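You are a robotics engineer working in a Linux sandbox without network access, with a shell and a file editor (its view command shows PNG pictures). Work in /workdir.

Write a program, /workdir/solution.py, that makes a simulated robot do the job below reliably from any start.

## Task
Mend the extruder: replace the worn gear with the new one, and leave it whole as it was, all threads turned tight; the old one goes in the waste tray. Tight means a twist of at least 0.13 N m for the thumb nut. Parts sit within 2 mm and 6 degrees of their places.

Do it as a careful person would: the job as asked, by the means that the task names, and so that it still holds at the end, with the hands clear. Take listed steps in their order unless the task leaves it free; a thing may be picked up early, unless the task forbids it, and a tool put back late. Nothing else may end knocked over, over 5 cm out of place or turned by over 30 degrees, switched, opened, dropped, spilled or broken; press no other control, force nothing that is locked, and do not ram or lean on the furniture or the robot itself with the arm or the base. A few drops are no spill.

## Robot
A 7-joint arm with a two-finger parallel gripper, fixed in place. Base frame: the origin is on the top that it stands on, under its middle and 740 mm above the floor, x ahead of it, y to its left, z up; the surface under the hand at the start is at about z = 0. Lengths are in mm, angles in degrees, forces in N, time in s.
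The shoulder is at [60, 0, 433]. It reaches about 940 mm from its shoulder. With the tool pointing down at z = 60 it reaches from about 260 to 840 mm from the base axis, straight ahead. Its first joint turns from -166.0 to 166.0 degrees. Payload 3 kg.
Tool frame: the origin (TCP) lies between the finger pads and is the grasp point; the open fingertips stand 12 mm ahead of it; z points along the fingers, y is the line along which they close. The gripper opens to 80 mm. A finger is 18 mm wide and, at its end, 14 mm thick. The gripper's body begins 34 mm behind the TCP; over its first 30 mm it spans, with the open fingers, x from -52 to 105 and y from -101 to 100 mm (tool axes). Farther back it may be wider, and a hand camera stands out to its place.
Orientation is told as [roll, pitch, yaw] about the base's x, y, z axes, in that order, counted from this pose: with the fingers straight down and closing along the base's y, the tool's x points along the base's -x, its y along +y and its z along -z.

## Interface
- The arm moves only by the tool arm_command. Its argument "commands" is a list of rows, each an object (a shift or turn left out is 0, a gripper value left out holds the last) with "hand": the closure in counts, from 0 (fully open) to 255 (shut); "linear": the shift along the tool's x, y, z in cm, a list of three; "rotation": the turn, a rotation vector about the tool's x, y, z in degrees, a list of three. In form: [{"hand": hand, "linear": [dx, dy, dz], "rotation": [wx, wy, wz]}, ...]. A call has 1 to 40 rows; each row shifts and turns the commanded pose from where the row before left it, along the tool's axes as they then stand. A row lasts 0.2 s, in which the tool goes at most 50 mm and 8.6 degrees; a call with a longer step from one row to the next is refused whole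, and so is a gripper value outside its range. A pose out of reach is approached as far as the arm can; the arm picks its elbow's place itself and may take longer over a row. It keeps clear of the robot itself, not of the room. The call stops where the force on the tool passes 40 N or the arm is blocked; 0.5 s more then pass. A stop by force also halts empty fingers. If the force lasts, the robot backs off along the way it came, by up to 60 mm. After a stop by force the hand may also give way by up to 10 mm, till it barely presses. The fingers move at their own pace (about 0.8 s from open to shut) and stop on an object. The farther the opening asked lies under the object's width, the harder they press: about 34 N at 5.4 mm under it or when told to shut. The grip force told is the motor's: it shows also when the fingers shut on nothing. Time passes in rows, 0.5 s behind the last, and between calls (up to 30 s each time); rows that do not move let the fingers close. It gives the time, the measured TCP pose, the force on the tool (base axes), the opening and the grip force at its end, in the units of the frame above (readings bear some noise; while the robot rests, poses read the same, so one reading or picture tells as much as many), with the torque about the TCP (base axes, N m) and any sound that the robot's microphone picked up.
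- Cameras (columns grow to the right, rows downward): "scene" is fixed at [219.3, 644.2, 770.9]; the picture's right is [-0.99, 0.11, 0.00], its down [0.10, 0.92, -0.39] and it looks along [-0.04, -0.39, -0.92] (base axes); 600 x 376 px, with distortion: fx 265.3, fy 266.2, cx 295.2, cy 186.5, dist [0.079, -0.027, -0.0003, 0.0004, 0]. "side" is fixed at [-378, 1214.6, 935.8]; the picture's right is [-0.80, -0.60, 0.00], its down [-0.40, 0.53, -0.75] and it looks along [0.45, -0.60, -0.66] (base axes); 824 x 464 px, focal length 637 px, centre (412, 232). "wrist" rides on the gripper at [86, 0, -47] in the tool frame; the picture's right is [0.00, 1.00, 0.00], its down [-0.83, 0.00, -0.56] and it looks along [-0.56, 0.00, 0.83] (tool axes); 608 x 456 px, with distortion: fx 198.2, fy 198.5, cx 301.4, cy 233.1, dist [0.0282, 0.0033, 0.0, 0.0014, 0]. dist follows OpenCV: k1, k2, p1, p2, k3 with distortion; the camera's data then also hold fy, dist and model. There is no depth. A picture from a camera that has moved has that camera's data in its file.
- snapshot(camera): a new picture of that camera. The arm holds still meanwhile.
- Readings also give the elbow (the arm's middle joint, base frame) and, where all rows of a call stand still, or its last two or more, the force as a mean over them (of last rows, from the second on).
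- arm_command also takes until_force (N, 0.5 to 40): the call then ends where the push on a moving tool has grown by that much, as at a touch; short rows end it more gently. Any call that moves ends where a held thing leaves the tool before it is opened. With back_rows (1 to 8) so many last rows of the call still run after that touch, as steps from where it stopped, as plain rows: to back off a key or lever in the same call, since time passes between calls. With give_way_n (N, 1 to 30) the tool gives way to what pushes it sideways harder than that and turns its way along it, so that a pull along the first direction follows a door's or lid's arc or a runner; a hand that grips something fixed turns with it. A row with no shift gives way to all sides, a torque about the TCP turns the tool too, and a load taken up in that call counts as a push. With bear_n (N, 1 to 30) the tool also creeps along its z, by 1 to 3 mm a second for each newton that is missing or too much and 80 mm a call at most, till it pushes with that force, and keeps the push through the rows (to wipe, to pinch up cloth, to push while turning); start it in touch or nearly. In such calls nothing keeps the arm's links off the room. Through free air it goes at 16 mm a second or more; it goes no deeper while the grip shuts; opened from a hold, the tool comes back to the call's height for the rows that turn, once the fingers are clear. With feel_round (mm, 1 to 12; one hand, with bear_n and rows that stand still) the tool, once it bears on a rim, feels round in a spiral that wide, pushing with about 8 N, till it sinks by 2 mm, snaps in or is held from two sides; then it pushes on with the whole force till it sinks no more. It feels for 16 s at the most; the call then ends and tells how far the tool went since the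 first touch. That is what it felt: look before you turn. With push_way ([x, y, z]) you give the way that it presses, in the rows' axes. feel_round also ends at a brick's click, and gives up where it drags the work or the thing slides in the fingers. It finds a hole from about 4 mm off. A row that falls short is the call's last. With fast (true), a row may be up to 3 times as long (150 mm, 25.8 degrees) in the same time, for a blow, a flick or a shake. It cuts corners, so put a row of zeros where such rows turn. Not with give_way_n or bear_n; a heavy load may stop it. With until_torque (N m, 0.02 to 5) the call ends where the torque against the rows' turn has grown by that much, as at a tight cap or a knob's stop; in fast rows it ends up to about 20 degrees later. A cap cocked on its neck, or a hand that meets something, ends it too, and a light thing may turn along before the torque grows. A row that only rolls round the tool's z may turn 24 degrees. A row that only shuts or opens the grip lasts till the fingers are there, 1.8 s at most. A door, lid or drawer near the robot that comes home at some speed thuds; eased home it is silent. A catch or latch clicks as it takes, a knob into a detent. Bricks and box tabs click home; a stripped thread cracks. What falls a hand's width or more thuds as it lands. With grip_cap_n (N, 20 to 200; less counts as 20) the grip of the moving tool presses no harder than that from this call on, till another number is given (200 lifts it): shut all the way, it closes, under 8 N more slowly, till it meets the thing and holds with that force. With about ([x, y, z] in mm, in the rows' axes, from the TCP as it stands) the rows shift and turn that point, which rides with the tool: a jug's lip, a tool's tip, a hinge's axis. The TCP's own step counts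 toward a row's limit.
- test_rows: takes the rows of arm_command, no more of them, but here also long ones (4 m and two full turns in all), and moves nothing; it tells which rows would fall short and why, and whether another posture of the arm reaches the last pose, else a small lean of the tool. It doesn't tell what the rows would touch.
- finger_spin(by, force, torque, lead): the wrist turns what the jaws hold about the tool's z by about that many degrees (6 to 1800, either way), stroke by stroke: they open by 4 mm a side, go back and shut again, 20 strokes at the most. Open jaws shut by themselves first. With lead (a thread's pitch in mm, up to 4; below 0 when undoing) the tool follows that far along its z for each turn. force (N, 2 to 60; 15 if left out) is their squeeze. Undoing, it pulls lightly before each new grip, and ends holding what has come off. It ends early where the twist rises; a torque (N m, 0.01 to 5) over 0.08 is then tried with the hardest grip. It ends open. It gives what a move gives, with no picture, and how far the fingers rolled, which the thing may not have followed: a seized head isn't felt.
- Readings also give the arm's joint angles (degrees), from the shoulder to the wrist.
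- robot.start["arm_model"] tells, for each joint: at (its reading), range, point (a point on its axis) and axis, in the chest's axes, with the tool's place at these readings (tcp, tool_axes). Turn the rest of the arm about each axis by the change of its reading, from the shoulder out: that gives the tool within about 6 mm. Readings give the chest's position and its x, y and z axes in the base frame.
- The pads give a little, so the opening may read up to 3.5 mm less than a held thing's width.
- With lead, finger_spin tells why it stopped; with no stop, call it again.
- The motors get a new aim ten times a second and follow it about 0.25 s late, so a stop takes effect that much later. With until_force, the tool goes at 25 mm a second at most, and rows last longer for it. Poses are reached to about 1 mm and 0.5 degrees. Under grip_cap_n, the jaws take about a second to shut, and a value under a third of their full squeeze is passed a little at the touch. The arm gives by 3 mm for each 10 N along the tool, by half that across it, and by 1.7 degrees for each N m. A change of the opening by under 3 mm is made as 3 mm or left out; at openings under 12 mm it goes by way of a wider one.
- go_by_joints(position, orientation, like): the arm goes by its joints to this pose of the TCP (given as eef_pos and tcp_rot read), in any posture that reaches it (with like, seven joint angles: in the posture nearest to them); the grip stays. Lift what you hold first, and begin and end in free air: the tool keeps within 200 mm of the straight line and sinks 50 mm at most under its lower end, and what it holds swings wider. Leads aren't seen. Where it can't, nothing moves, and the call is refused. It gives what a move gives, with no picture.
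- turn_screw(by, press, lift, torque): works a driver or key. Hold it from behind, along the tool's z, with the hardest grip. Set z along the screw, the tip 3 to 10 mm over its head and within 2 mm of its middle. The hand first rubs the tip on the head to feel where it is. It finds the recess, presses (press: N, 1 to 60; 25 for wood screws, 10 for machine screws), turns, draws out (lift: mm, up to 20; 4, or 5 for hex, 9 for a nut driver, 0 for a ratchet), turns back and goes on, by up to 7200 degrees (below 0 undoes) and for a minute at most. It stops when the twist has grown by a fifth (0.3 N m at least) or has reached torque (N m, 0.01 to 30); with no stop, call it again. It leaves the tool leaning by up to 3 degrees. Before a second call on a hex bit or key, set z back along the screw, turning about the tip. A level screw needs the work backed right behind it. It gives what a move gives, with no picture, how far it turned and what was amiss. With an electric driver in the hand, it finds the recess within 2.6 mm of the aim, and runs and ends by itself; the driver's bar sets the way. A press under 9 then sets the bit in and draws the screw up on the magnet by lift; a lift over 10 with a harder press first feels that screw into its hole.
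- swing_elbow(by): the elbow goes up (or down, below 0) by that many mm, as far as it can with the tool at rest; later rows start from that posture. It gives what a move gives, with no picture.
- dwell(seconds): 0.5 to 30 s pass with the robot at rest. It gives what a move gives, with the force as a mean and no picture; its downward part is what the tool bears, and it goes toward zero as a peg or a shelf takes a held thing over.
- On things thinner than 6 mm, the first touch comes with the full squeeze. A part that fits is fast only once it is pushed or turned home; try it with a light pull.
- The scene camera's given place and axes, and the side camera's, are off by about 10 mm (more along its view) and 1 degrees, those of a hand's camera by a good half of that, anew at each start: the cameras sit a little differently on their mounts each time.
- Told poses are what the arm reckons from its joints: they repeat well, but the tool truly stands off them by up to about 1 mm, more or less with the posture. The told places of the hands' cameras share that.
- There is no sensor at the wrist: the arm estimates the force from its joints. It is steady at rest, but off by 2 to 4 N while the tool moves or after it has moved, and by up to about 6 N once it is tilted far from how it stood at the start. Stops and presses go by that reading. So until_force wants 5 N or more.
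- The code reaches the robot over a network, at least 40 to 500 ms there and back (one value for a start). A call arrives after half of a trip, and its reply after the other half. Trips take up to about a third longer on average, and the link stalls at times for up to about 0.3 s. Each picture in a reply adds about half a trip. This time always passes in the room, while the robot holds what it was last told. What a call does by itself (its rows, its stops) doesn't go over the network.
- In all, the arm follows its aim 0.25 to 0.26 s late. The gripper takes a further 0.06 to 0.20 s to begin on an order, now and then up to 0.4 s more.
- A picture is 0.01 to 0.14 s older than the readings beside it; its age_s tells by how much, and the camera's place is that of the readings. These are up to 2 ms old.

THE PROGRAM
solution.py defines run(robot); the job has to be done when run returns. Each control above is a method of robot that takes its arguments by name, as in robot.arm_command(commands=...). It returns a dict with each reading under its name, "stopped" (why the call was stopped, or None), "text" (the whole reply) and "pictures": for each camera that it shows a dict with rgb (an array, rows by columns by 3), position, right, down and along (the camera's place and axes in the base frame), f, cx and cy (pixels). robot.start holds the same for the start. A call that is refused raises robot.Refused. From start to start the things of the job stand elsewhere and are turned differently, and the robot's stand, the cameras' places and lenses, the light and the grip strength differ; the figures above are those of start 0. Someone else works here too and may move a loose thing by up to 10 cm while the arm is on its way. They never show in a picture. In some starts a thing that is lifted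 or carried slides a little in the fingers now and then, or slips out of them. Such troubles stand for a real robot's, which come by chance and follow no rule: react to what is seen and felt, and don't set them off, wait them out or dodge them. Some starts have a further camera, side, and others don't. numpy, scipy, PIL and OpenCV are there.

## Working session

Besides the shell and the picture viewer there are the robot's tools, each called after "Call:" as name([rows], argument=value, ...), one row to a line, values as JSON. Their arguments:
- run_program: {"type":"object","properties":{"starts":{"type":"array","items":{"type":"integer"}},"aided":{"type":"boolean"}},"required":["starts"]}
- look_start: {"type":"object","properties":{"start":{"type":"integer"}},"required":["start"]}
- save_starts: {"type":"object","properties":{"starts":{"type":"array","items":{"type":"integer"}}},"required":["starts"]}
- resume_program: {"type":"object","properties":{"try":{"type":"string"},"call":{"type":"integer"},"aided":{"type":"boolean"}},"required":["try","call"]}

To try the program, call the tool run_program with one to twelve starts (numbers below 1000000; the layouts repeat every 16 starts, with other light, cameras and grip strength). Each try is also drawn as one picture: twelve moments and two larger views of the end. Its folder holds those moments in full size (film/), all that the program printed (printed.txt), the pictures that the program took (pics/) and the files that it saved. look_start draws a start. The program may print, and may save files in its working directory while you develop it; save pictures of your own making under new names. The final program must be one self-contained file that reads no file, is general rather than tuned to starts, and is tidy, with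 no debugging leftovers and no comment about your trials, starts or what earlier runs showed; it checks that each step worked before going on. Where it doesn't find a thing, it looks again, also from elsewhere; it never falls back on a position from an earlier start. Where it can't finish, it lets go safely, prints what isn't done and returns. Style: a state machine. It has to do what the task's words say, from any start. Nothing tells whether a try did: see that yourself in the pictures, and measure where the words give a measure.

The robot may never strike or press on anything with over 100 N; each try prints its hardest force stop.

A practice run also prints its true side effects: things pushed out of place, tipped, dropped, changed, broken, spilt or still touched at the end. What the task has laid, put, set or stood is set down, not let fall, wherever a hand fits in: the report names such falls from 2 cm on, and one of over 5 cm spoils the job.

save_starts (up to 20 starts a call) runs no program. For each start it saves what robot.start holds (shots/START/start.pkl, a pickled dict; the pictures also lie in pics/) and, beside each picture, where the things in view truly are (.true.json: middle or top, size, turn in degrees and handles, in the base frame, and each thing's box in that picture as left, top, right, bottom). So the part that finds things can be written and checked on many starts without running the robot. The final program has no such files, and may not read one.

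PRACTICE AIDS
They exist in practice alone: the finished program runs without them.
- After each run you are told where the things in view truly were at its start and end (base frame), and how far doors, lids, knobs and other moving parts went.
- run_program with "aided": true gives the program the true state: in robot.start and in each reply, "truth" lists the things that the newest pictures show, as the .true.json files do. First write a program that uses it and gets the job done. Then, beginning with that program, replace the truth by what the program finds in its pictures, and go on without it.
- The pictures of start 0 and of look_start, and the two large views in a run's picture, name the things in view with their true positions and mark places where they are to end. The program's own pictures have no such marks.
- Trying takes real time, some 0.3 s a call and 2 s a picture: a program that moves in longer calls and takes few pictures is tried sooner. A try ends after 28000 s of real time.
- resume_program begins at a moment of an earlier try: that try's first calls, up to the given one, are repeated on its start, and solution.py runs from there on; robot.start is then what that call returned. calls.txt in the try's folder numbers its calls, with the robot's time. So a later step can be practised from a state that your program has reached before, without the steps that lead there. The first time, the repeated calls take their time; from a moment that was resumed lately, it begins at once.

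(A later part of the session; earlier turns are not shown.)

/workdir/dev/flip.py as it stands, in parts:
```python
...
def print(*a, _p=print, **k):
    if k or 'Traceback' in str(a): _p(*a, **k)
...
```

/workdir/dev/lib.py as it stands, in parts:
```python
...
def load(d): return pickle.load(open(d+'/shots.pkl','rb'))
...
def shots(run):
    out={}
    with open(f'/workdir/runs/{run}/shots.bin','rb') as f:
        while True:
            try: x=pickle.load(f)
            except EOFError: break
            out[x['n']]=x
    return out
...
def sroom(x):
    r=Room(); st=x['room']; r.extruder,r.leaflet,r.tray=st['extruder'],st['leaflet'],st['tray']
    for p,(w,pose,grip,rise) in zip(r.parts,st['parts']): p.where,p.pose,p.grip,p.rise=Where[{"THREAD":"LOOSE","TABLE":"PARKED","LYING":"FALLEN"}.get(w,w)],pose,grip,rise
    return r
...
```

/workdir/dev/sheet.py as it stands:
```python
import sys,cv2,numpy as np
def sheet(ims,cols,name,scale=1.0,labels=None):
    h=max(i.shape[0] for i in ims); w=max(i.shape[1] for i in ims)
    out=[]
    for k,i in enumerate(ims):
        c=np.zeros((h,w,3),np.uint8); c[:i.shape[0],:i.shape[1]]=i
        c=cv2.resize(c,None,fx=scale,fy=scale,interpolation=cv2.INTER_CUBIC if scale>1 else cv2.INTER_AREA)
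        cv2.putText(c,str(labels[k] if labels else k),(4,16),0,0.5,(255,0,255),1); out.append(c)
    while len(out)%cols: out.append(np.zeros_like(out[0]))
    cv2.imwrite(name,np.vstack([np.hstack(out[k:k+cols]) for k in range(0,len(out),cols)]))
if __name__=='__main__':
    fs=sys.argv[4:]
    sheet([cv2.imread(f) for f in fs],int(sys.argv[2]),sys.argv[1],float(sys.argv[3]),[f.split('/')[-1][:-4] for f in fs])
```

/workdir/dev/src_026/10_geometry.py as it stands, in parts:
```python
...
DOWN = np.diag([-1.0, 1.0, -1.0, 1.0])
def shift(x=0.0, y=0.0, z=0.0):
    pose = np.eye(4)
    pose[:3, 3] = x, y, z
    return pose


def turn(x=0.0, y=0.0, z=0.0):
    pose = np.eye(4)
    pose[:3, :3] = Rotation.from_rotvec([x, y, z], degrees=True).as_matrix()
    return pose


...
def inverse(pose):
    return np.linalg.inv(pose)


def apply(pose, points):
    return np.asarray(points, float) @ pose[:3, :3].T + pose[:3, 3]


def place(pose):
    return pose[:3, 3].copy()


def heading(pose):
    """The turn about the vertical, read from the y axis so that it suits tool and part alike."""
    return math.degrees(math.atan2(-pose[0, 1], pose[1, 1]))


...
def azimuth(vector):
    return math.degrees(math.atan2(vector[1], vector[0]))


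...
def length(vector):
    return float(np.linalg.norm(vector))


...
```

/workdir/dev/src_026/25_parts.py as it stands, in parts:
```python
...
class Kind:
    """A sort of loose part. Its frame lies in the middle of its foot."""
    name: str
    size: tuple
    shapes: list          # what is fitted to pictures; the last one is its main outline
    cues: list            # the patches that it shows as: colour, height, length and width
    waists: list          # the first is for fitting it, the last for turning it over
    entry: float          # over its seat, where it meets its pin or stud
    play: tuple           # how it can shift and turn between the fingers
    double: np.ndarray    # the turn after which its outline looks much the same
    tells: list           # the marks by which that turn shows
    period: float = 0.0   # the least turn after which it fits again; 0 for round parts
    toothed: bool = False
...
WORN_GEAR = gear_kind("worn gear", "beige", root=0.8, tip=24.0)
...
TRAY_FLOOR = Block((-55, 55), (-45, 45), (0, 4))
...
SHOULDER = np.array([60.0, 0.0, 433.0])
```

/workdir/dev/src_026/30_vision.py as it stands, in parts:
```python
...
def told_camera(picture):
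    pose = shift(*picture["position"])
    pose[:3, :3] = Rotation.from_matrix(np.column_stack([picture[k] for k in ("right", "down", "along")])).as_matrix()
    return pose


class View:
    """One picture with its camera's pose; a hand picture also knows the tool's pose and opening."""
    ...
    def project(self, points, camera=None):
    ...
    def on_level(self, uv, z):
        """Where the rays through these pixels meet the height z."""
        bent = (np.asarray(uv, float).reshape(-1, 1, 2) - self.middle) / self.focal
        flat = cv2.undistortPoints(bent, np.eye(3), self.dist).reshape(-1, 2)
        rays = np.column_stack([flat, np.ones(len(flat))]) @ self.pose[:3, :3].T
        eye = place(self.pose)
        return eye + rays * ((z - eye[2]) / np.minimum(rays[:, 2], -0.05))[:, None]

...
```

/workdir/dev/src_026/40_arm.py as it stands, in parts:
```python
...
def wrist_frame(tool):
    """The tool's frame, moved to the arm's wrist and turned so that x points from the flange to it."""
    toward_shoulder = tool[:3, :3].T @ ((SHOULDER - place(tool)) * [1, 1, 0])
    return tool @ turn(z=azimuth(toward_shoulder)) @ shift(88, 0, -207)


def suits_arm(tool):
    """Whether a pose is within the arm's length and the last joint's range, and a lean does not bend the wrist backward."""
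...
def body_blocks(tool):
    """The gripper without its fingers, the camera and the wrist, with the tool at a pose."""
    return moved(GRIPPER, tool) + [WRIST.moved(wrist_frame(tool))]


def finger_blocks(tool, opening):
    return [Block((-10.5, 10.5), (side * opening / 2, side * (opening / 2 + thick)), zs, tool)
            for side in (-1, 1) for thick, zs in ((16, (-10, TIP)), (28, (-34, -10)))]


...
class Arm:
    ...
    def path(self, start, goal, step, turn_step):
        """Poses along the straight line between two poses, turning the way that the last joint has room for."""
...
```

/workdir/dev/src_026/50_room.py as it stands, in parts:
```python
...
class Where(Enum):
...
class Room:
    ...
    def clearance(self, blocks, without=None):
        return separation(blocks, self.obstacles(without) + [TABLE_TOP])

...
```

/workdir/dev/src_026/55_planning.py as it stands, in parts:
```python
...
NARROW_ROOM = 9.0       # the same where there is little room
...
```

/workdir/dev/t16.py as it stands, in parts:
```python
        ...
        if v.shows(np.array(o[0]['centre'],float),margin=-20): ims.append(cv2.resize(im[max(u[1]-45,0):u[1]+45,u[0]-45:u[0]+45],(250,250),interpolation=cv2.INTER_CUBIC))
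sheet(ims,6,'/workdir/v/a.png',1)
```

```bash
cd /workdir; n=$(grep -n 'blocked' runs/027_start110/log.txt | head -1 | cut -d: -f1); sed -n "$((n-16)),$((n+14))p" runs/027_start110/log.txt | cut -c1-250; echo ......; n=$(grep -n 'does not come off' runs/027_start110/log.txt | head -1 | cut -d: -f1); sed -n "$((n-30)),$((n+22))p" runs/027_start110/log.txt | cut -c1-330
```

```text
    track [133.05 474.4   -0.  ] -90.3 0.7
    glimpse [0. 0. 0.] -0.0 0.0
#237 test {'every row is in reach': ''}
#238 arm 8 t1080 p 38.3 338.4 330.7 r 0.2 0.3 89.6 F 0.4 -0.9 -1.5 Tz -0.16 w 47.1 0.0 J 128 -39 56   
#239 arm 15 t1083 p -67.6 475.2 330.0 r 0.2 -0.1 0.1 F 1.1 -0.9 -0.3 Tz -0.09 w 47.1 0.0 J 128 -2 44   
#240 look 
    track [133.44 474.5   -0.08] -90.3 0.66
    glimpse [0. 0. 0.] -0.0 0.0
#241 test {'every row is in reach': ''}
#242 arm 15 t1088 p 164.3 322.1 329.3 r 0.0 -0.2 89.4 F -0.6 0.8 0.3 Tz 0.0 w 47.1 0.1 J 120 -48 62   
#243 arm 5 t1090 p 152.1 285.1 330.4 r 0.0 0.4 89.9 F 0.3 1.1 0.1 Tz -0.2 w 47.1 0.0 J 125 -48 66   
#244 look 
    track [133.17 474.78   0.08] -90.4 0.77
    glimpse [0. 0. 0.] -0.0 0.0
#245 test {'every row is in reach': ''}
#246 arm 5 t1093 p 165.1 323.9 329.9 r 0.0 0.4 89.9 F 0.0 -0.8 0.5 Tz -0.07 w 47.1 0.1 J 120 -47 62   
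#247 arm 14 t1096 p 166.0 360.7 330.7 r 0.5 0.7 89.8 F -0.1 -4.7 -0.2 Tz -0.15 w 47.1 0.1 J 115 -45 59 STOP stopped in row 4: the arm was blocked (forearm on something  {'the forearm leant on something, up to 157 N': '', 'hardest press of base, trunk
!! the arm was stopped: stopped in row 4: the arm was blocked (forearm on something outside); the commanded pose is now the measured one
== RECOVER new gear
== CHOOSE new gear
== SEEK new gear
#248 look 
    glimpse [-43.35 351.55  25.5 ] -110.2 0.85
    examined new gear tilt 0 local [ 475.62 -130.16   10.92] [ 0.  0. 11.] -0.0 0.0
#249 test {'every row is in reach': ''}
#250 arm 15 t1101 p 83.6 473.5 199.4 r -0.2 -0.3 -0.4 F -0.1 -1.7 0.2 Tz -0.02 w 47.1 0.0 J 47 -33 29  {'hardest press of base, trunk or arm so far': '147 N'} 
#251 look 
    track [133.43 474.37  -0.04] -90.3 0.76
    glimpse [0. 0. 0.] -0.0 0.0
#252 test {'every row is in reach': ''}
#253 arm 26 t1108 p 103.1 474.5 199.3 r -0.1 0.1 179.6 F -0.2 0.2 0.1 Tz -0.11 w 47.1 0.0 J 69 -62 45  {'hardest press of base, trunk or arm so far': '147 N'} 
......
    track [134.17 475.06  -0.02] -90.0 0.93
    on axis thumb nut -0.09759311858243791 0.91
#33 arm 11 10 t70 p 133.5 408.3 114.1 r 0.0 -0.2 90.0 F 0.6 0.1 0.9 Tz 0.11 w 42.9 0.0 J 145 62 19   
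#34 arm 4 10 t71 p 134.6 409.6 109.1 r 0.0 -0.2 90.0 F 0.2 0.1 0.9 Tz 0.05 w 42.9 0.1 J 146 63 19   
== UNSCREW thumb nut
#35 fin 0 -900 -1.0 30 t133 p 134.2 409.4 109.6 r 0.4 -0.8 40.4 F -0.3 -0.1 -0.7 Tz 0.11 w 34.1 0.1 J 144 66 19  {'fingers rolled': -260.0, 'strokes': 6} nut[(134,409,103,171,0)]
#36 look 
    track [133.7  474.87   0.01] -90.1 0.84
    on axis thumb nut 1.5638276982985104 0.49
#37 arm 4 15 t135 p 133.6 409.0 111.3 r 0.0 0.0 40.4 F 0.0 0.5 0.0 Tz -0.05 w 34.1 0.1 J 143 64 20   
#38 fin 0 -900 -1.0 30 t204 p 134.0 409.3 112.3 r 0.6 -0.5 83.5 F -0.2 0.1 -0.3 Tz 0.16 w 32.8 0.1 J 144 64 19  {'fingers rolled': -260.0, 'strokes': 8} nut[(134,409,104,72,0)] worn[(134,493,75,-83,0)]
#39 look 
    track [133.98 475.    -0.25] -90.1 0.89
    on axis thumb nut 1.366988832385971 0.71
#40 arm 4 15 t206 p 133.7 409.5 110.5 r 0.2 -0.2 83.5 F 0.3 0.4 1.3 Tz 0.12 w 32.8 0.1 J 144 64 19   
#41 fin 0 -900 -1.0 30 t269 p 133.9 409.1 111.2 r 0.4 -0.5 54.8 F -0.3 -1.0 -0.1 Tz 0.04 w 33.0 0.0 J 144 65 19  {'fingers rolled': -270.0, 'strokes': 6} nut[(134,409,105,-20,0)]
#42 look 
    track [133.6  474.77  -0.11] -90.1 0.8
    on axis thumb nut 2.1996165074297807 0.66
#43 arm 4 15 t271 p 133.3 408.5 111.5 r 0.0 0.1 54.8 F 0.1 -0.7 -0.3 Tz -0.02 w 33.0 0.0 J 143 63 20   
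#44 fin 0 -900 -1.0 30 t350 p 133.4 408.9 113.3 r 0.5 -0.4 -124.6 F 0.1 0.2 0.2 Tz 0.11 w 33.0 0.0 J 164 35 10  {'fingers rolled': -720.0, 'strokes': 4} cover[(133,475,91,-90,0)] nut[(133,409,107,-20,0)] worn[(133,493,75,-83,0)] extruder[(128,475,53,-90,0)]
#45 look 
    track [133.72 474.77   0.04] -90.2 0.81
    on axis thumb nut 4.202528625047421 0.82
#46 arm 4 15 t352 p 133.4 408.8 113.2 r 0.1 0.2 -124.6 F 0.2 0.4 -0.7 Tz 0.09 w 33.0 0.0 J 164 37 10   
#47 fin 0 -900 -1.0 30 t430 p 133.4 408.8 114.9 r 0.2 -0.6 -124.1 F 0.3 -1.1 -0.9 Tz 0.01 w 33.0 0.2 J 164 34 11  {'fingers rolled': -540.0, 'strokes': 4} nut[(133,409,108,160,0)]
#48 look 
    track [133.8  474.64  -0.08] -90.2 0.77
    on axis thumb nut 5.742757144946523 0.67
#49 arm 4 15 t432 p 133.3 408.7 114.9 r -0.2 0.0 -124.1 F 0.6 0.2 -1.2 Tz 0.05 w 33.0 0.1 J 164 38 10   
!! the thumb nut does not come off
== RECOVER thumb nut
#50 arm 5 t434 p 133.1 408.6 150.0 r -0.2 0.0 -124.1 F -0.3 0.4 -0.9 Tz -0.04 w 33.0 0.2 J 152 34 15   
== CHOOSE thumb nut
== TAKE_HOLD thumb nut
#51 arm 22 t439 p 132.9 408.6 149.8 r 0.0 0.2 89.9 F 0.8 0.7 0.0 Tz 0.06 w 42.9 0.0 J 126 62 28   
#52 look 
    track [133.45 474.53  -0.03] -90.2 0.92
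    on axis thumb nut 5.583073663949477 0.90
#53 arm 9 10 t442 p 133.6 408.9 119.9 r 0.0 0.2 89.9 F 0.3 0.6 1.3 Tz 0.23 w 42.9 0.0 J 133 69 27   
#54 arm 5 10 t443 p 132.8 408.0 115.3 r -0.4 -0.2 89.4 F -0.3 1.2 1.5 Tz 0.12 w 42.9 0.1 J 134 71 26   
== UNSCREW thumb nut
#55 fin 0 -900 -1.0 60 t460 p 132.8 408.9 120.5 r 0.3 0.2 -120.6 F 1.0 0.6 -0.6 Tz 0.11 w 21.1 39.2 J 163 35 10 STOP it has come off its thread and is still held {'fingers rolled': -200.0, 'strokes': 2} nut[(133,409,114,1,1)]
#56 arm 3 t461 p 132.8 408.9 120.5 r 0.3 0.2 -120.6 F 1.0 0.6 -0.6 Tz 0.13 w 21.1 39.4 J 163 35 10   
    grip thumb nut [-0.05  0.   13.8 ] lean [-0.3 -0.2] yaw 120.6 1
== LIFT_OFF thumb nut
#57 arm 7 12 t463 p 133.3 408.8 132.3 r 0.3 0.2 -120.6 F 0.9 -1.4 -0.5 Tz -0.09 w 21.1 39.6 J 160 33 12   nut[(133,409,125,1,1)]
#58 arm 4 t465 p 132.8 409.3 149.9 r 0.3 0.2 -120.6 F 0.9 -0.2 -1.0 Tz -0.03 w 21.1 39.4 J 155 29 14   nut[(133,409,143,1,1)]
== CHOOSE thumb nut
== PARK thumb nut
#59 test {'every row is in reach': ''}
#60 arm 22 t470 p -61.3 554.6 149.9 r 0.5 0.0 90.3 F 0.8 -0.1 0.2 Tz -0.02 w 21.1 38.7 J 142 42 35   nut[(-62,554,143,-148,1)]
#61 arm 6 15 t475 p -61.0 554.7 63.5 r 0.1 0.5 89.3 F -0.8 1.0 1.2 Tz 0.12 w 21.1 39.0 J 147 54 32   nut[(-61,555,56,-149,1)]
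```

```bash
cd /workdir/dev; cat > t42.py <<'E'
from lib import *
ims=[]
for s in (0,13,14,12,1,3):
    st=pickle.load(open(f'/workdir/shots/{s}/start.pkl','rb'))
    for cam in ('scene','side'):
        if cam not in st['pictures']: continue
        p=st['pictures'][cam]; v=View(p,told_camera(p))
        im=np.ascontiguousarray(p['rgb'][...,::-1]); k=640/im.shape[1]; im=cv2.resize(im,None,fx=k,fy=k)
        for (x,y) in ((-150,150),):
            for z in range(0,900,100):
                uv=v.project(np.array([x,y,z],float))*k; cv2.circle(im,tuple(int(a) for a in uv),2,(0,0,255),-1)
        for x in (-215,150):
            for y in (-135,218):
                uv=v.project(np.array([x,y,0.],float))*k; cv2.circle(im,tuple(int(a) for a in uv),3,(0,255,0),-1)
        cv2.putText(im,f'{s} {cam}',(5,15),0,0.5,(0,255,255)); ims.append(cv2.resize(im,(640,380)))
print(len(ims))
ims=ims[:6]
cv2.imwrite('/workdir/v/a.png',np.vstack([np.hstack(ims[i:i+2]) for i in range(0,6,2)]))
E
python3 t42.py
```

```text
12
```

View /workdir/v/a.png

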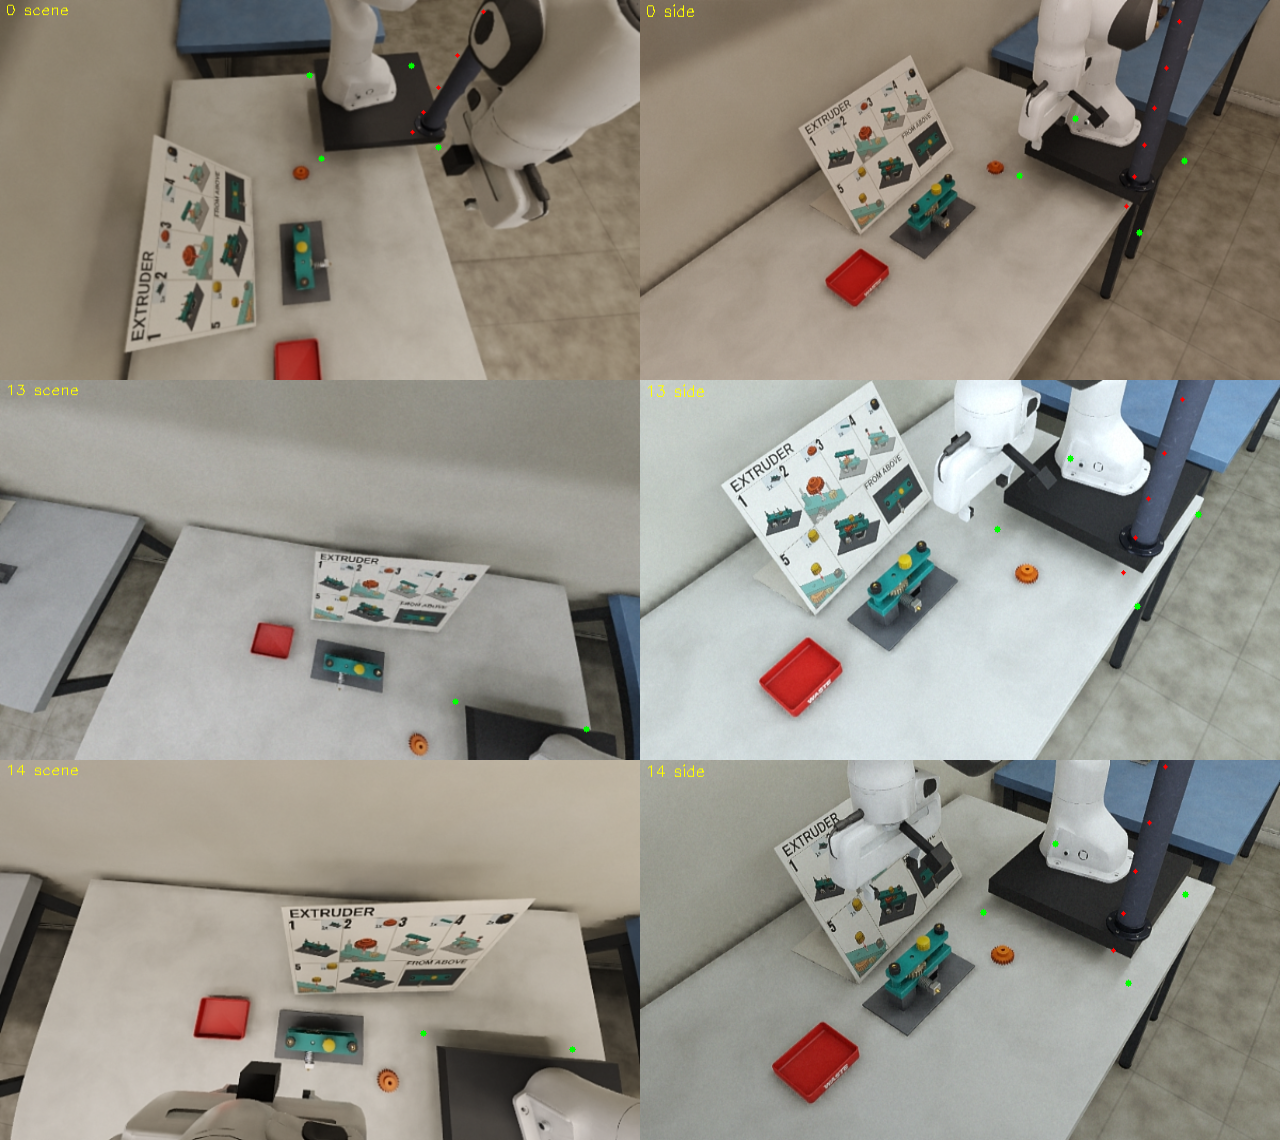

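```bash
cd /workdir/dev; cat > t42.py <<'E'
from lib import *
def v_(s,cam):
    st=pickle.load(open(f'/workdir/shots/{s}/start.pkl','rb')); p=st['pictures'][cam]; return View(p,told_camera(p))
for s,cam,uv in ((0,'scene',(430,128*376/380*640/640)),(0,'side',(497,180)),(13,'side',(502,166)),(14,'side',(489,168))):
    v=v_(s,cam); uv=np.array(uv)*v.size/[640,380]; print(s,cam,v.on_level(uv,108))
for s,cam,uvs in ((13,'side',((366,125),(504,182),(578,92))),(14,'side',((350,126),(491,187),(560,103))),(0,'scene',((322,148),(445,141),(422,54)))):
    v=v_(s,cam); print(s,cam,v.on_level(np.array(uvs)*v.size/[640,380],100)[:,:2].round().tolist())
for s in range(16):
    st=pickle.load(open(f'/workdir/shots/{s}/start.pkl','rb'))
    print(s,st['eef_pos'],st['tcp_rot'],st['joint angles'],st['elbow'])
print(st['arm_model'])
E
python3 t42.py; cd ..; for r in 027_start108 027_start109 027_start110; do grep -o ' J [-0-9]* [-0-9]* [-0-9]*' runs/$r/log.txt | awk '{printf "%s/%s ",$2,$3}' | cut -c1-900; echo; done
```

```text
0 scene [[-150.47  207.09  108.  ]]
0 side [[-161.51  167.55  108.  ]]
13 side [[-171.92  171.52  108.  ]]
14 side [[-177.76  193.18  108.  ]]
13 side [[121.0, 235.0], [-192.0, 201.0], [-212.0, -174.0]]
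14 side [[122.0, 241.0], [-200.0, 231.0], [-222.0, -119.0]]
0 scene [[154.0, 239.0], [-182.0, 255.0], [-202.0, -82.0]]
0 [-38.8, 467.2, 369.8] [0.0, 0.0, 0.0] [53.5, -11.1, 47.7, 136.7, 10.5, 51.3, 94.0] [7.0, 30.9, 754.1]
1 [417.4, 247.5, 358.1] [0.0, 0.0, 0.0] [32.9, -13.7, 1.8, 145.5, 0.6, 48.2, 34.3] [62.9, 5.1, 760.0]
2 [93.2, 374.4, 298.3] [0.0, 0.0, 0.0] [73.2, -17.0, 12.7, 159.0, 6.0, 37.8, 80.6] [37.9, -10.1, 758.8]
3 [-108.1, 545.9, 288.5] [0.0, 0.0, 0.0] [128.7, 15.8, -22.1, 121.8, 8.5, 43.8, 101.3] [-16.1, 143.8, 715.9]
4 [181.3, 360.1, 369.1] [0.0, 0.0, 0.0] [69.6, -24.8, 1.8, 154.0, 1.0, 50.8, 70.6] [36.9, -52.9, 754.1]
5 [504.6, 242.7, 287.1] [0.0, 0.0, 0.0] [29.1, 5.4, -0.4, 135.4, 0.0, 39.1, 28.6] [158.0, 53.9, 739.9]
6 [211.7, 508.8, 364.0] [0.0, 0.0, 0.0] [72.1, 1.7, 1.2, 127.0, -0.1, 51.3, 73.4] [86.1, 87.9, 747.1]
7 [18.9, 388.7, 297.8] [0.0, 0.1, 0.0] [62.8, -16.7, 35.2, 156.1, 15.5, 38.7, 84.7] [6.2, -1.1, 754.8]
8 [208.8, 395.1, 319.3] [0.0, 0.0, 0.0] [68.3, -11.5, 1.1, 149.9, 0.3, 41.6, 69.1] [65.0, 17.0, 759.1]
9 [-157.8, 489.8, 336.3] [0.0, 0.0, 0.0] [125.3, 4.9, -11.5, 127.5, 1.3, 47.7, 113.0] [10.9, 97.1, 741.0]
10 [329.1, 346.3, 333.5] [0.0, 0.0, 0.2] [49.8, -10.4, 2.4, 146.3, 0.6, 44.1, 51.5] [73.0, 21.1, 758.9]
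11 [-54.0, 407.1, 301.4] [0.1, 0.1, 0.1] [56.5, -13.9, 50.7, 150.3, 17.0, 39.8, 93.1] [-6.8, 14.1, 752.1]
12 [490.9, -76.8, 285.5] [0.1, -0.1, -0.4] [32.0, -6.2, -42.9, 148.5, -7.0, 36.2, -4.6] [112.0, -34.0, 754.0]
13 [12.1, 482.6, 336.6] [0.1, -0.1, 0.0] [74.7, -3.5, 21.0, 137.6, 1.6, 45.5, 94.4] [46.9, 64.1, 753.1]
14 [110.7, 542.8, 312.0] [0.0, 0.0, 0.0] [84.9, 8.5, -0.3, 126.7, 0.0, 44.8, 84.6] [72.1, 128.0, 733.0]
15 [516.1, 217.1, 317.0] [0.0, 0.0, 0.1] [25.3, 1.9, 0.2, 134.6, 0.0, 43.5, 25.4] [144.0, 40.0, 746.0]
{'at': [25.25, 1.92, 0.18, 134.63, -0.01, 43.48, 25.4], 'range': [[-164.0, 164.0], [-99.0, 99.0], [-164.0, 164.0], [6.0, 174.0], [-164.0, 164.0], [-33.0, 179.0], [-209.0, 119.0]], 'point': [[60.0, 0.0, 0.0], [60.0, 0.0, 0.0], [69.6, 4.5, 315.9], [144.0, 39.9, 313.1], [436.6, 179.1, 91.0], [436.6, 179.1, 91.0], [516.0, 216.9, -16.0]], 'axis': [[0.0, 0.0, 1.0], [-0.4266, 0.9044, 0.0], [0.0303, 0.0143, 0.9994], [-0.4295, 0.9031, 0.0001], [0.621, 0.2954, -0.726], [-0.4296, 0.903, 0.0], [-0.0004, -0.0002, -1.0]], 'slides': [False, False, False, False, False, False, False], 'tcp': [516.0, 216.9, -116.0], 'tool_axes': [[-1.0, -0.0008, 0.0004], [-0.0008, 1.0, -0.0002], [-0.0004, -0.0002, -1.0]]}
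-30/-10 -9/1 -10/8 -9/9 25/-26 8/-8 8/-9 8/-9 6/-10 7/-10 7/-10 7/-10 8/-9 10/-11 6/-14 4/-14 4/-15 4/-15 6/-14 10/-11 8/-10 7/-11 7/-11 39/-55 39/-55 39/-55 39/-55 43/-57 43/-57 44/-55 47/-53 13/-15 10/-17 8/-18 8/-18 8/-18 10/-17 13/-14 11/-13 10/-13 10/-13 38/-48 38/-48 37/-47 38/-47 41/-50 41/-50 42/-49 43/-48 11/-14 3/-19 1/-19 0/-19 0/-19 4/-19 12/-14 10/-11 8/-13 8/-13 8/-13 9/-13 10/-12 11/-12 10/-12 9/-12 9/-12 9/-12 10/-12 11/-11 10/-11 8/-12 8/-13 8/-13 9/-12 10/-11 10/-15 17/9 

1/0 25/-3 20/-13 16/-18 47/-50 33/-34 32/-34 31/-35 26/-39 26/-39 26/-39 28/-37 31/-34 33/-37 23/-46 19/-48 19/-48 19/-48 24/-44 33/-36 30/-36 25/-41 24/-42 46/-67 46/-67 46/-66 46/-66 51/-69 51/-69 52/-67 56/-64 23/-25 18/-29 16/-31 15/-31 15/-31 18/-29 23/-25 21/-24 19/-26 19/-26 45/-57 45/-57 45/-57 45/-57 49/-60 49/-60 50/-59 52/-58 23/-27 9/-38 4/-39 3/-40 3/-40 9/-37 23/-27 21/-24 17/-28 17/-28 17/-28 19/-26 22/-24 21/-23 19/-24 18/-24 18/-24 18/-24 19/-23 21/-22 21/-24 16/-28 16/-28 16/-28 19/-26 21/-24 19/-24 17/-25 16/-25 15/-25 15/-25 17/-24 18/-24 32/-7 29/-11 22/-18 18/-22 18/-23 18/-23 22/-18 30/-11 33/-8 34/-10 25/-20 22/-23 20/-24 20/-24 24/-21 33/-12 10/-8 42/-32 31/-18 21/-2 28/-25 42/18 42/18 59/-11 24/14 28/-19 14/-10 46/-37 35/-21 26/-3 31/-28 47/20 65/-13 27/16 31/-21 17/-12 48/-39 37/-23 28/-3 32/-29 52/23 104/22 30/18 33/-22 19/-13 50/-42 39/-25 31/-3 34/-31 55/25 

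120/-20 123/-14 132/28 141/40 145/35 129/54 131/51 132/53 139/61 139/61 139/61 137/58 132/54 143/42 155/54 156/62 156/64 156/64 153/54 143/41 140/46 145/62 146/63 144/66 143/64 144/64 144/64 144/65 143/63 164/35 164/37 164/34 164/38 152/34 126/62 133/69 134/71 163/35 163/35 160/33 155/29 142/42 147/54 148/60 147/63 147/63 146/54 142/42 140/44 144/49 144/49 163/23 164/23 163/23 164/23 163/23 164/23 159/26 159/26 159/26 155/26 136/49 142/54 144/56 145/57 145/57 141/55 135/50 130/56 137/63 138/64 138/64 134/60 130/56 150/33 159/40 159/47 160/47 160/47 158/39 152/31 142/42 146/56 147/57 147/57 142/53 137/49 141/42 142/44 142/48 143/49 143/49 139/48 137/47 124/34 128/38 141/43 146/49 147/50 147/50 141/44 132/35 127/30 141/30 150/38 153/41 154/42 154/42 150/38 139/31 117/51 144/21 127/29 80/30 142/32 136/25 140/-29 125/-44 134/-34 138/-1 122/-45 127/-46 123/-45 59/-37 44/-28 69/-62 63/-42 109/
```

```bash
cd /workdir/dev; cat > t43.py <<'E'
from lib import *
S=shots('027_start108'); x=S[max(S)]; room=sroom(x); part=room.worn
part.where=Where.HAND; part.grip=shift(0,0,WORN_GEAR.grip_height)@DOWN@turn(z=0)
print(part.grip, place(room.tray), length(place(room.tray)[:2]-SHOULDER[:2]))
outward = azimuth(place(room.tray) - SHOULDER)
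inward = np.clip(apply(turn(z=outward - heading(room.tray)), (-30, 0, 0))[:2], (-22, -12), (22, 12))
for lean, pull in ((0, 0), (0, 0.7), (10, 1), (16, 1), (22, 1), (30, 1)):
    foot = apply(room.tray, (*inward * pull, TRAY_FLOOR.top + 25 * math.sin(math.radians(lean))))
    leaning = turn(z=outward) @ turn(y=-lean) @ turn(z=-outward)
    out=[]
    for yaw in range(0,360,30):
        tool = shift(*foot) @ leaning @ turn(z=yaw) @ inverse(part.grip)
        t2=shift(*apply(turn(z=outward), (8, 0, -5))) @ tool
        out.append(f"{heading(tool):.0f}:{int(suits_arm(t2))},{room.clearance(body_blocks(tool)):.0f},{room.clearance(finger_blocks(tool, part.waist.width + NARROW_ROOM)):.0f}")
    print(lean,pull,'reach %.0f'%length(place(wrist_frame(t2))-SHOULDER),' '.join(out))
E
python3 t43.py; grep -n "def tray_pose" -A28 src_018/*.py | cut -d- -f3- | cut -c1-150 | head -50; ls ../runs | grep -i 'start12$\|start108'
```

```text
[[-1.   0.   0.   0. ]
 [ 0.   1.   0.   0. ]
 [ 0.   0.  -1.  24.7]
 [ 0.   0.   0.   1. ]] [806.89 360.67   0.  ] 829.4119783282321
0 0 reach 776 -0:0,38,13 30:0,38,10 60:0,38,10 90:0,38,13 120:0,38,13 150:0,38,13 180:0,38,13 -150:0,38,10 -120:0,38,10 -90:0,38,13 -60:0,38,13 -30:0,38,13
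0 0.7 reach 760 -0:0,38,7 30:0,38,4 60:0,38,4 90:0,38,7 120:0,38,5 150:0,38,5 180:0,38,7 -150:0,38,4 -120:0,38,4 -90:0,38,7 -60:0,38,5 -30:0,38,5
10 1 reach 720 0:0,34,-1 30:0,33,-0 60:0,33,-0 90:0,34,-1 120:0,34,-5 150:0,34,-5 -180:0,36,-1 -150:0,36,-0 -120:0,34,-0 -90:0,34,-1 -60:0,34,-5 -30:0,34,-5
16 1 reach 703 1:1,31,-2 30:1,22,-1 59:1,23,-1 89:1,31,-3 120:1,25,-6 151:1,23,-6 -179:1,34,-2 -150:1,34,-1 -121:0,32,-1 -91:0,31,-3 -60:1,25,-6 -29:1,23,-6
22 1 reach 689 2:1,25,-4 30:1,9,-1 58:1,16,-1 88:1,22,-4 120:1,12,-8 152:1,10,-8 -178:1,25,-4 -150:1,25,-1 -122:0,25,-1 -92:0,22,-4 -60:1,12,-8 -28:1,10,-8
30 1 reach 675 3:1,3,-5 29:1,-1,-2 56:1,3,-1 87:1,3,-7 121:1,-8,-10 154:1,-8,-10 -177:1,3,-5 -151:1,3,-2 -124:0,3,-1 -93:0,3,-7 -59:1,-8,-10 -26:1,-8,-10
src_018/60_job.py:193:    def tray_pose(self, part):
        """The tool's pose for setting the worn gear in the tray, leaning outward if that is far away."""
        tray = self.room.tray
        outward = azimuth(place(tray) - SHOULDER)
        inward = np.clip(apply(turn(z=outward - heading(tray)), (-30, 0, 0))[:2], (-22, -12), (22, 12))
        for lean, pull in ((0, 0), (0, 0.7), (10, 1), (16, 1), (22, 1), (30, 1)):
            foot = apply(tray, (*inward * pull, TRAY_FLOOR.top + 25 * math.sin(math.radians(lean))))
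            leaning = turn(z=outward) @ turn(y=-lean) @ turn(z=-outward)
            for yaw in turns_round(self.work_yaw - heading(inverse(part.grip))):
                tool = shift(*foot) @ leaning @ turn(z=yaw) @ inverse(part.grip)
                gripper = apply(tool, GRIPPER)
                if (wrist_strain(tool) < WRIST_PLAY and min(self.room.clearance(gripper), gripper[:, 2].min()) > 12
                        and self.room.clearance(hand_points(tool, part.kind.width + 10)) > 2):
                    if self.arm.reaches(shift(*apply(turn(z=outward), (10, 0, -5))) @ tool):
                        return tool
                    break
        raise Setback("the waste tray is out of reach")

    def seated_pose(self, part):
        """The tool's pose, in the extruder's frame, at which the held part sits in its place."""
        poses = [part.seat @ turn(z=spin) @ inverse(part.grip) for spin in np.arange(0, 360, part.kind.period or 15)]
        if part.kind is KNOB and wrist_strain(self.room.extruder @ poses[0]) < WRIST_PLAY:
            return poses[0]
        return min(poses, key=lambda pose: abs(wrap(heading(pose) - 180)))

    # ---- holding

    def close_on(self, part, pose):
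        """Shuts the fingers on a part that stands at a pose, and notes how it lies between them."""
010_start12
011_start12
015_start12
026_start108
027_start108
```

```bash
cd /workdir; cat dev/ed.py; python3 - <<'E'
import sys; sys.path.insert(0,'dev')
from ed import *
E
grep -n "ROBOT_STAND\|body_blocks\|hand_blocks" src/*.py | cut -c1-170
```

```text
def sub(p, old, new, cnt=1):
    p='/workdir/src/'+p; s=open(p).read(); assert s.count(old)>=1, (p, old[:60]); assert cnt!=1 or s.count(old)==1, (p, old[:60], s.count(old)); open(p,'w').write(s.replace(old,new))
def between(p, a, b, new):
    p='/workdir/src/'+p; s=open(p).read(); i=s.index(a); j=s.index(b,i) if b else len(s); open(p,'w').write(s[:i]+new+s[j:])
src/25_parts.py:135:ROBOT_STAND = [Block((-215, 150), (-135, 218), (0, 100)), Block((-215, -70), (-135, 218), (0, 900))]
src/40_arm.py:51:def body_blocks(tool):
src/40_arm.py:61:def hand_blocks(tool, opening=80.0):
src/40_arm.py:62:    return body_blocks(tool) + finger_blocks(tool, opening)
src/50_room.py:84:        blocks = ROBOT_STAND + [part.kind.block(self.pose_of(part)) for part in self.parts
src/55_planning.py:46:        body = body_blocks(tool)
src/55_planning.py:78:            hand = hand_blocks(tool, 0)
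src/55_planning.py:109:            hand = hand_blocks(pose @ held, part.waist.width + FINGER_ROOM)
src/55_planning.py:123:            if (suits_arm(shift(*apply(turn(z=outward), (8, 0, -5))) @ tool) and room.clearance(body_blocks(tool)) > 12
src/55_planning.py:142:        yield from itertools.islice((tool for tool in tools if room.clearance(hand_blocks(tool)) > 20), 1)
src/60_job.py:68:        return self.room.clearance(load + [block for tool in tools for block in hand_blocks(tool)]) > 10
```

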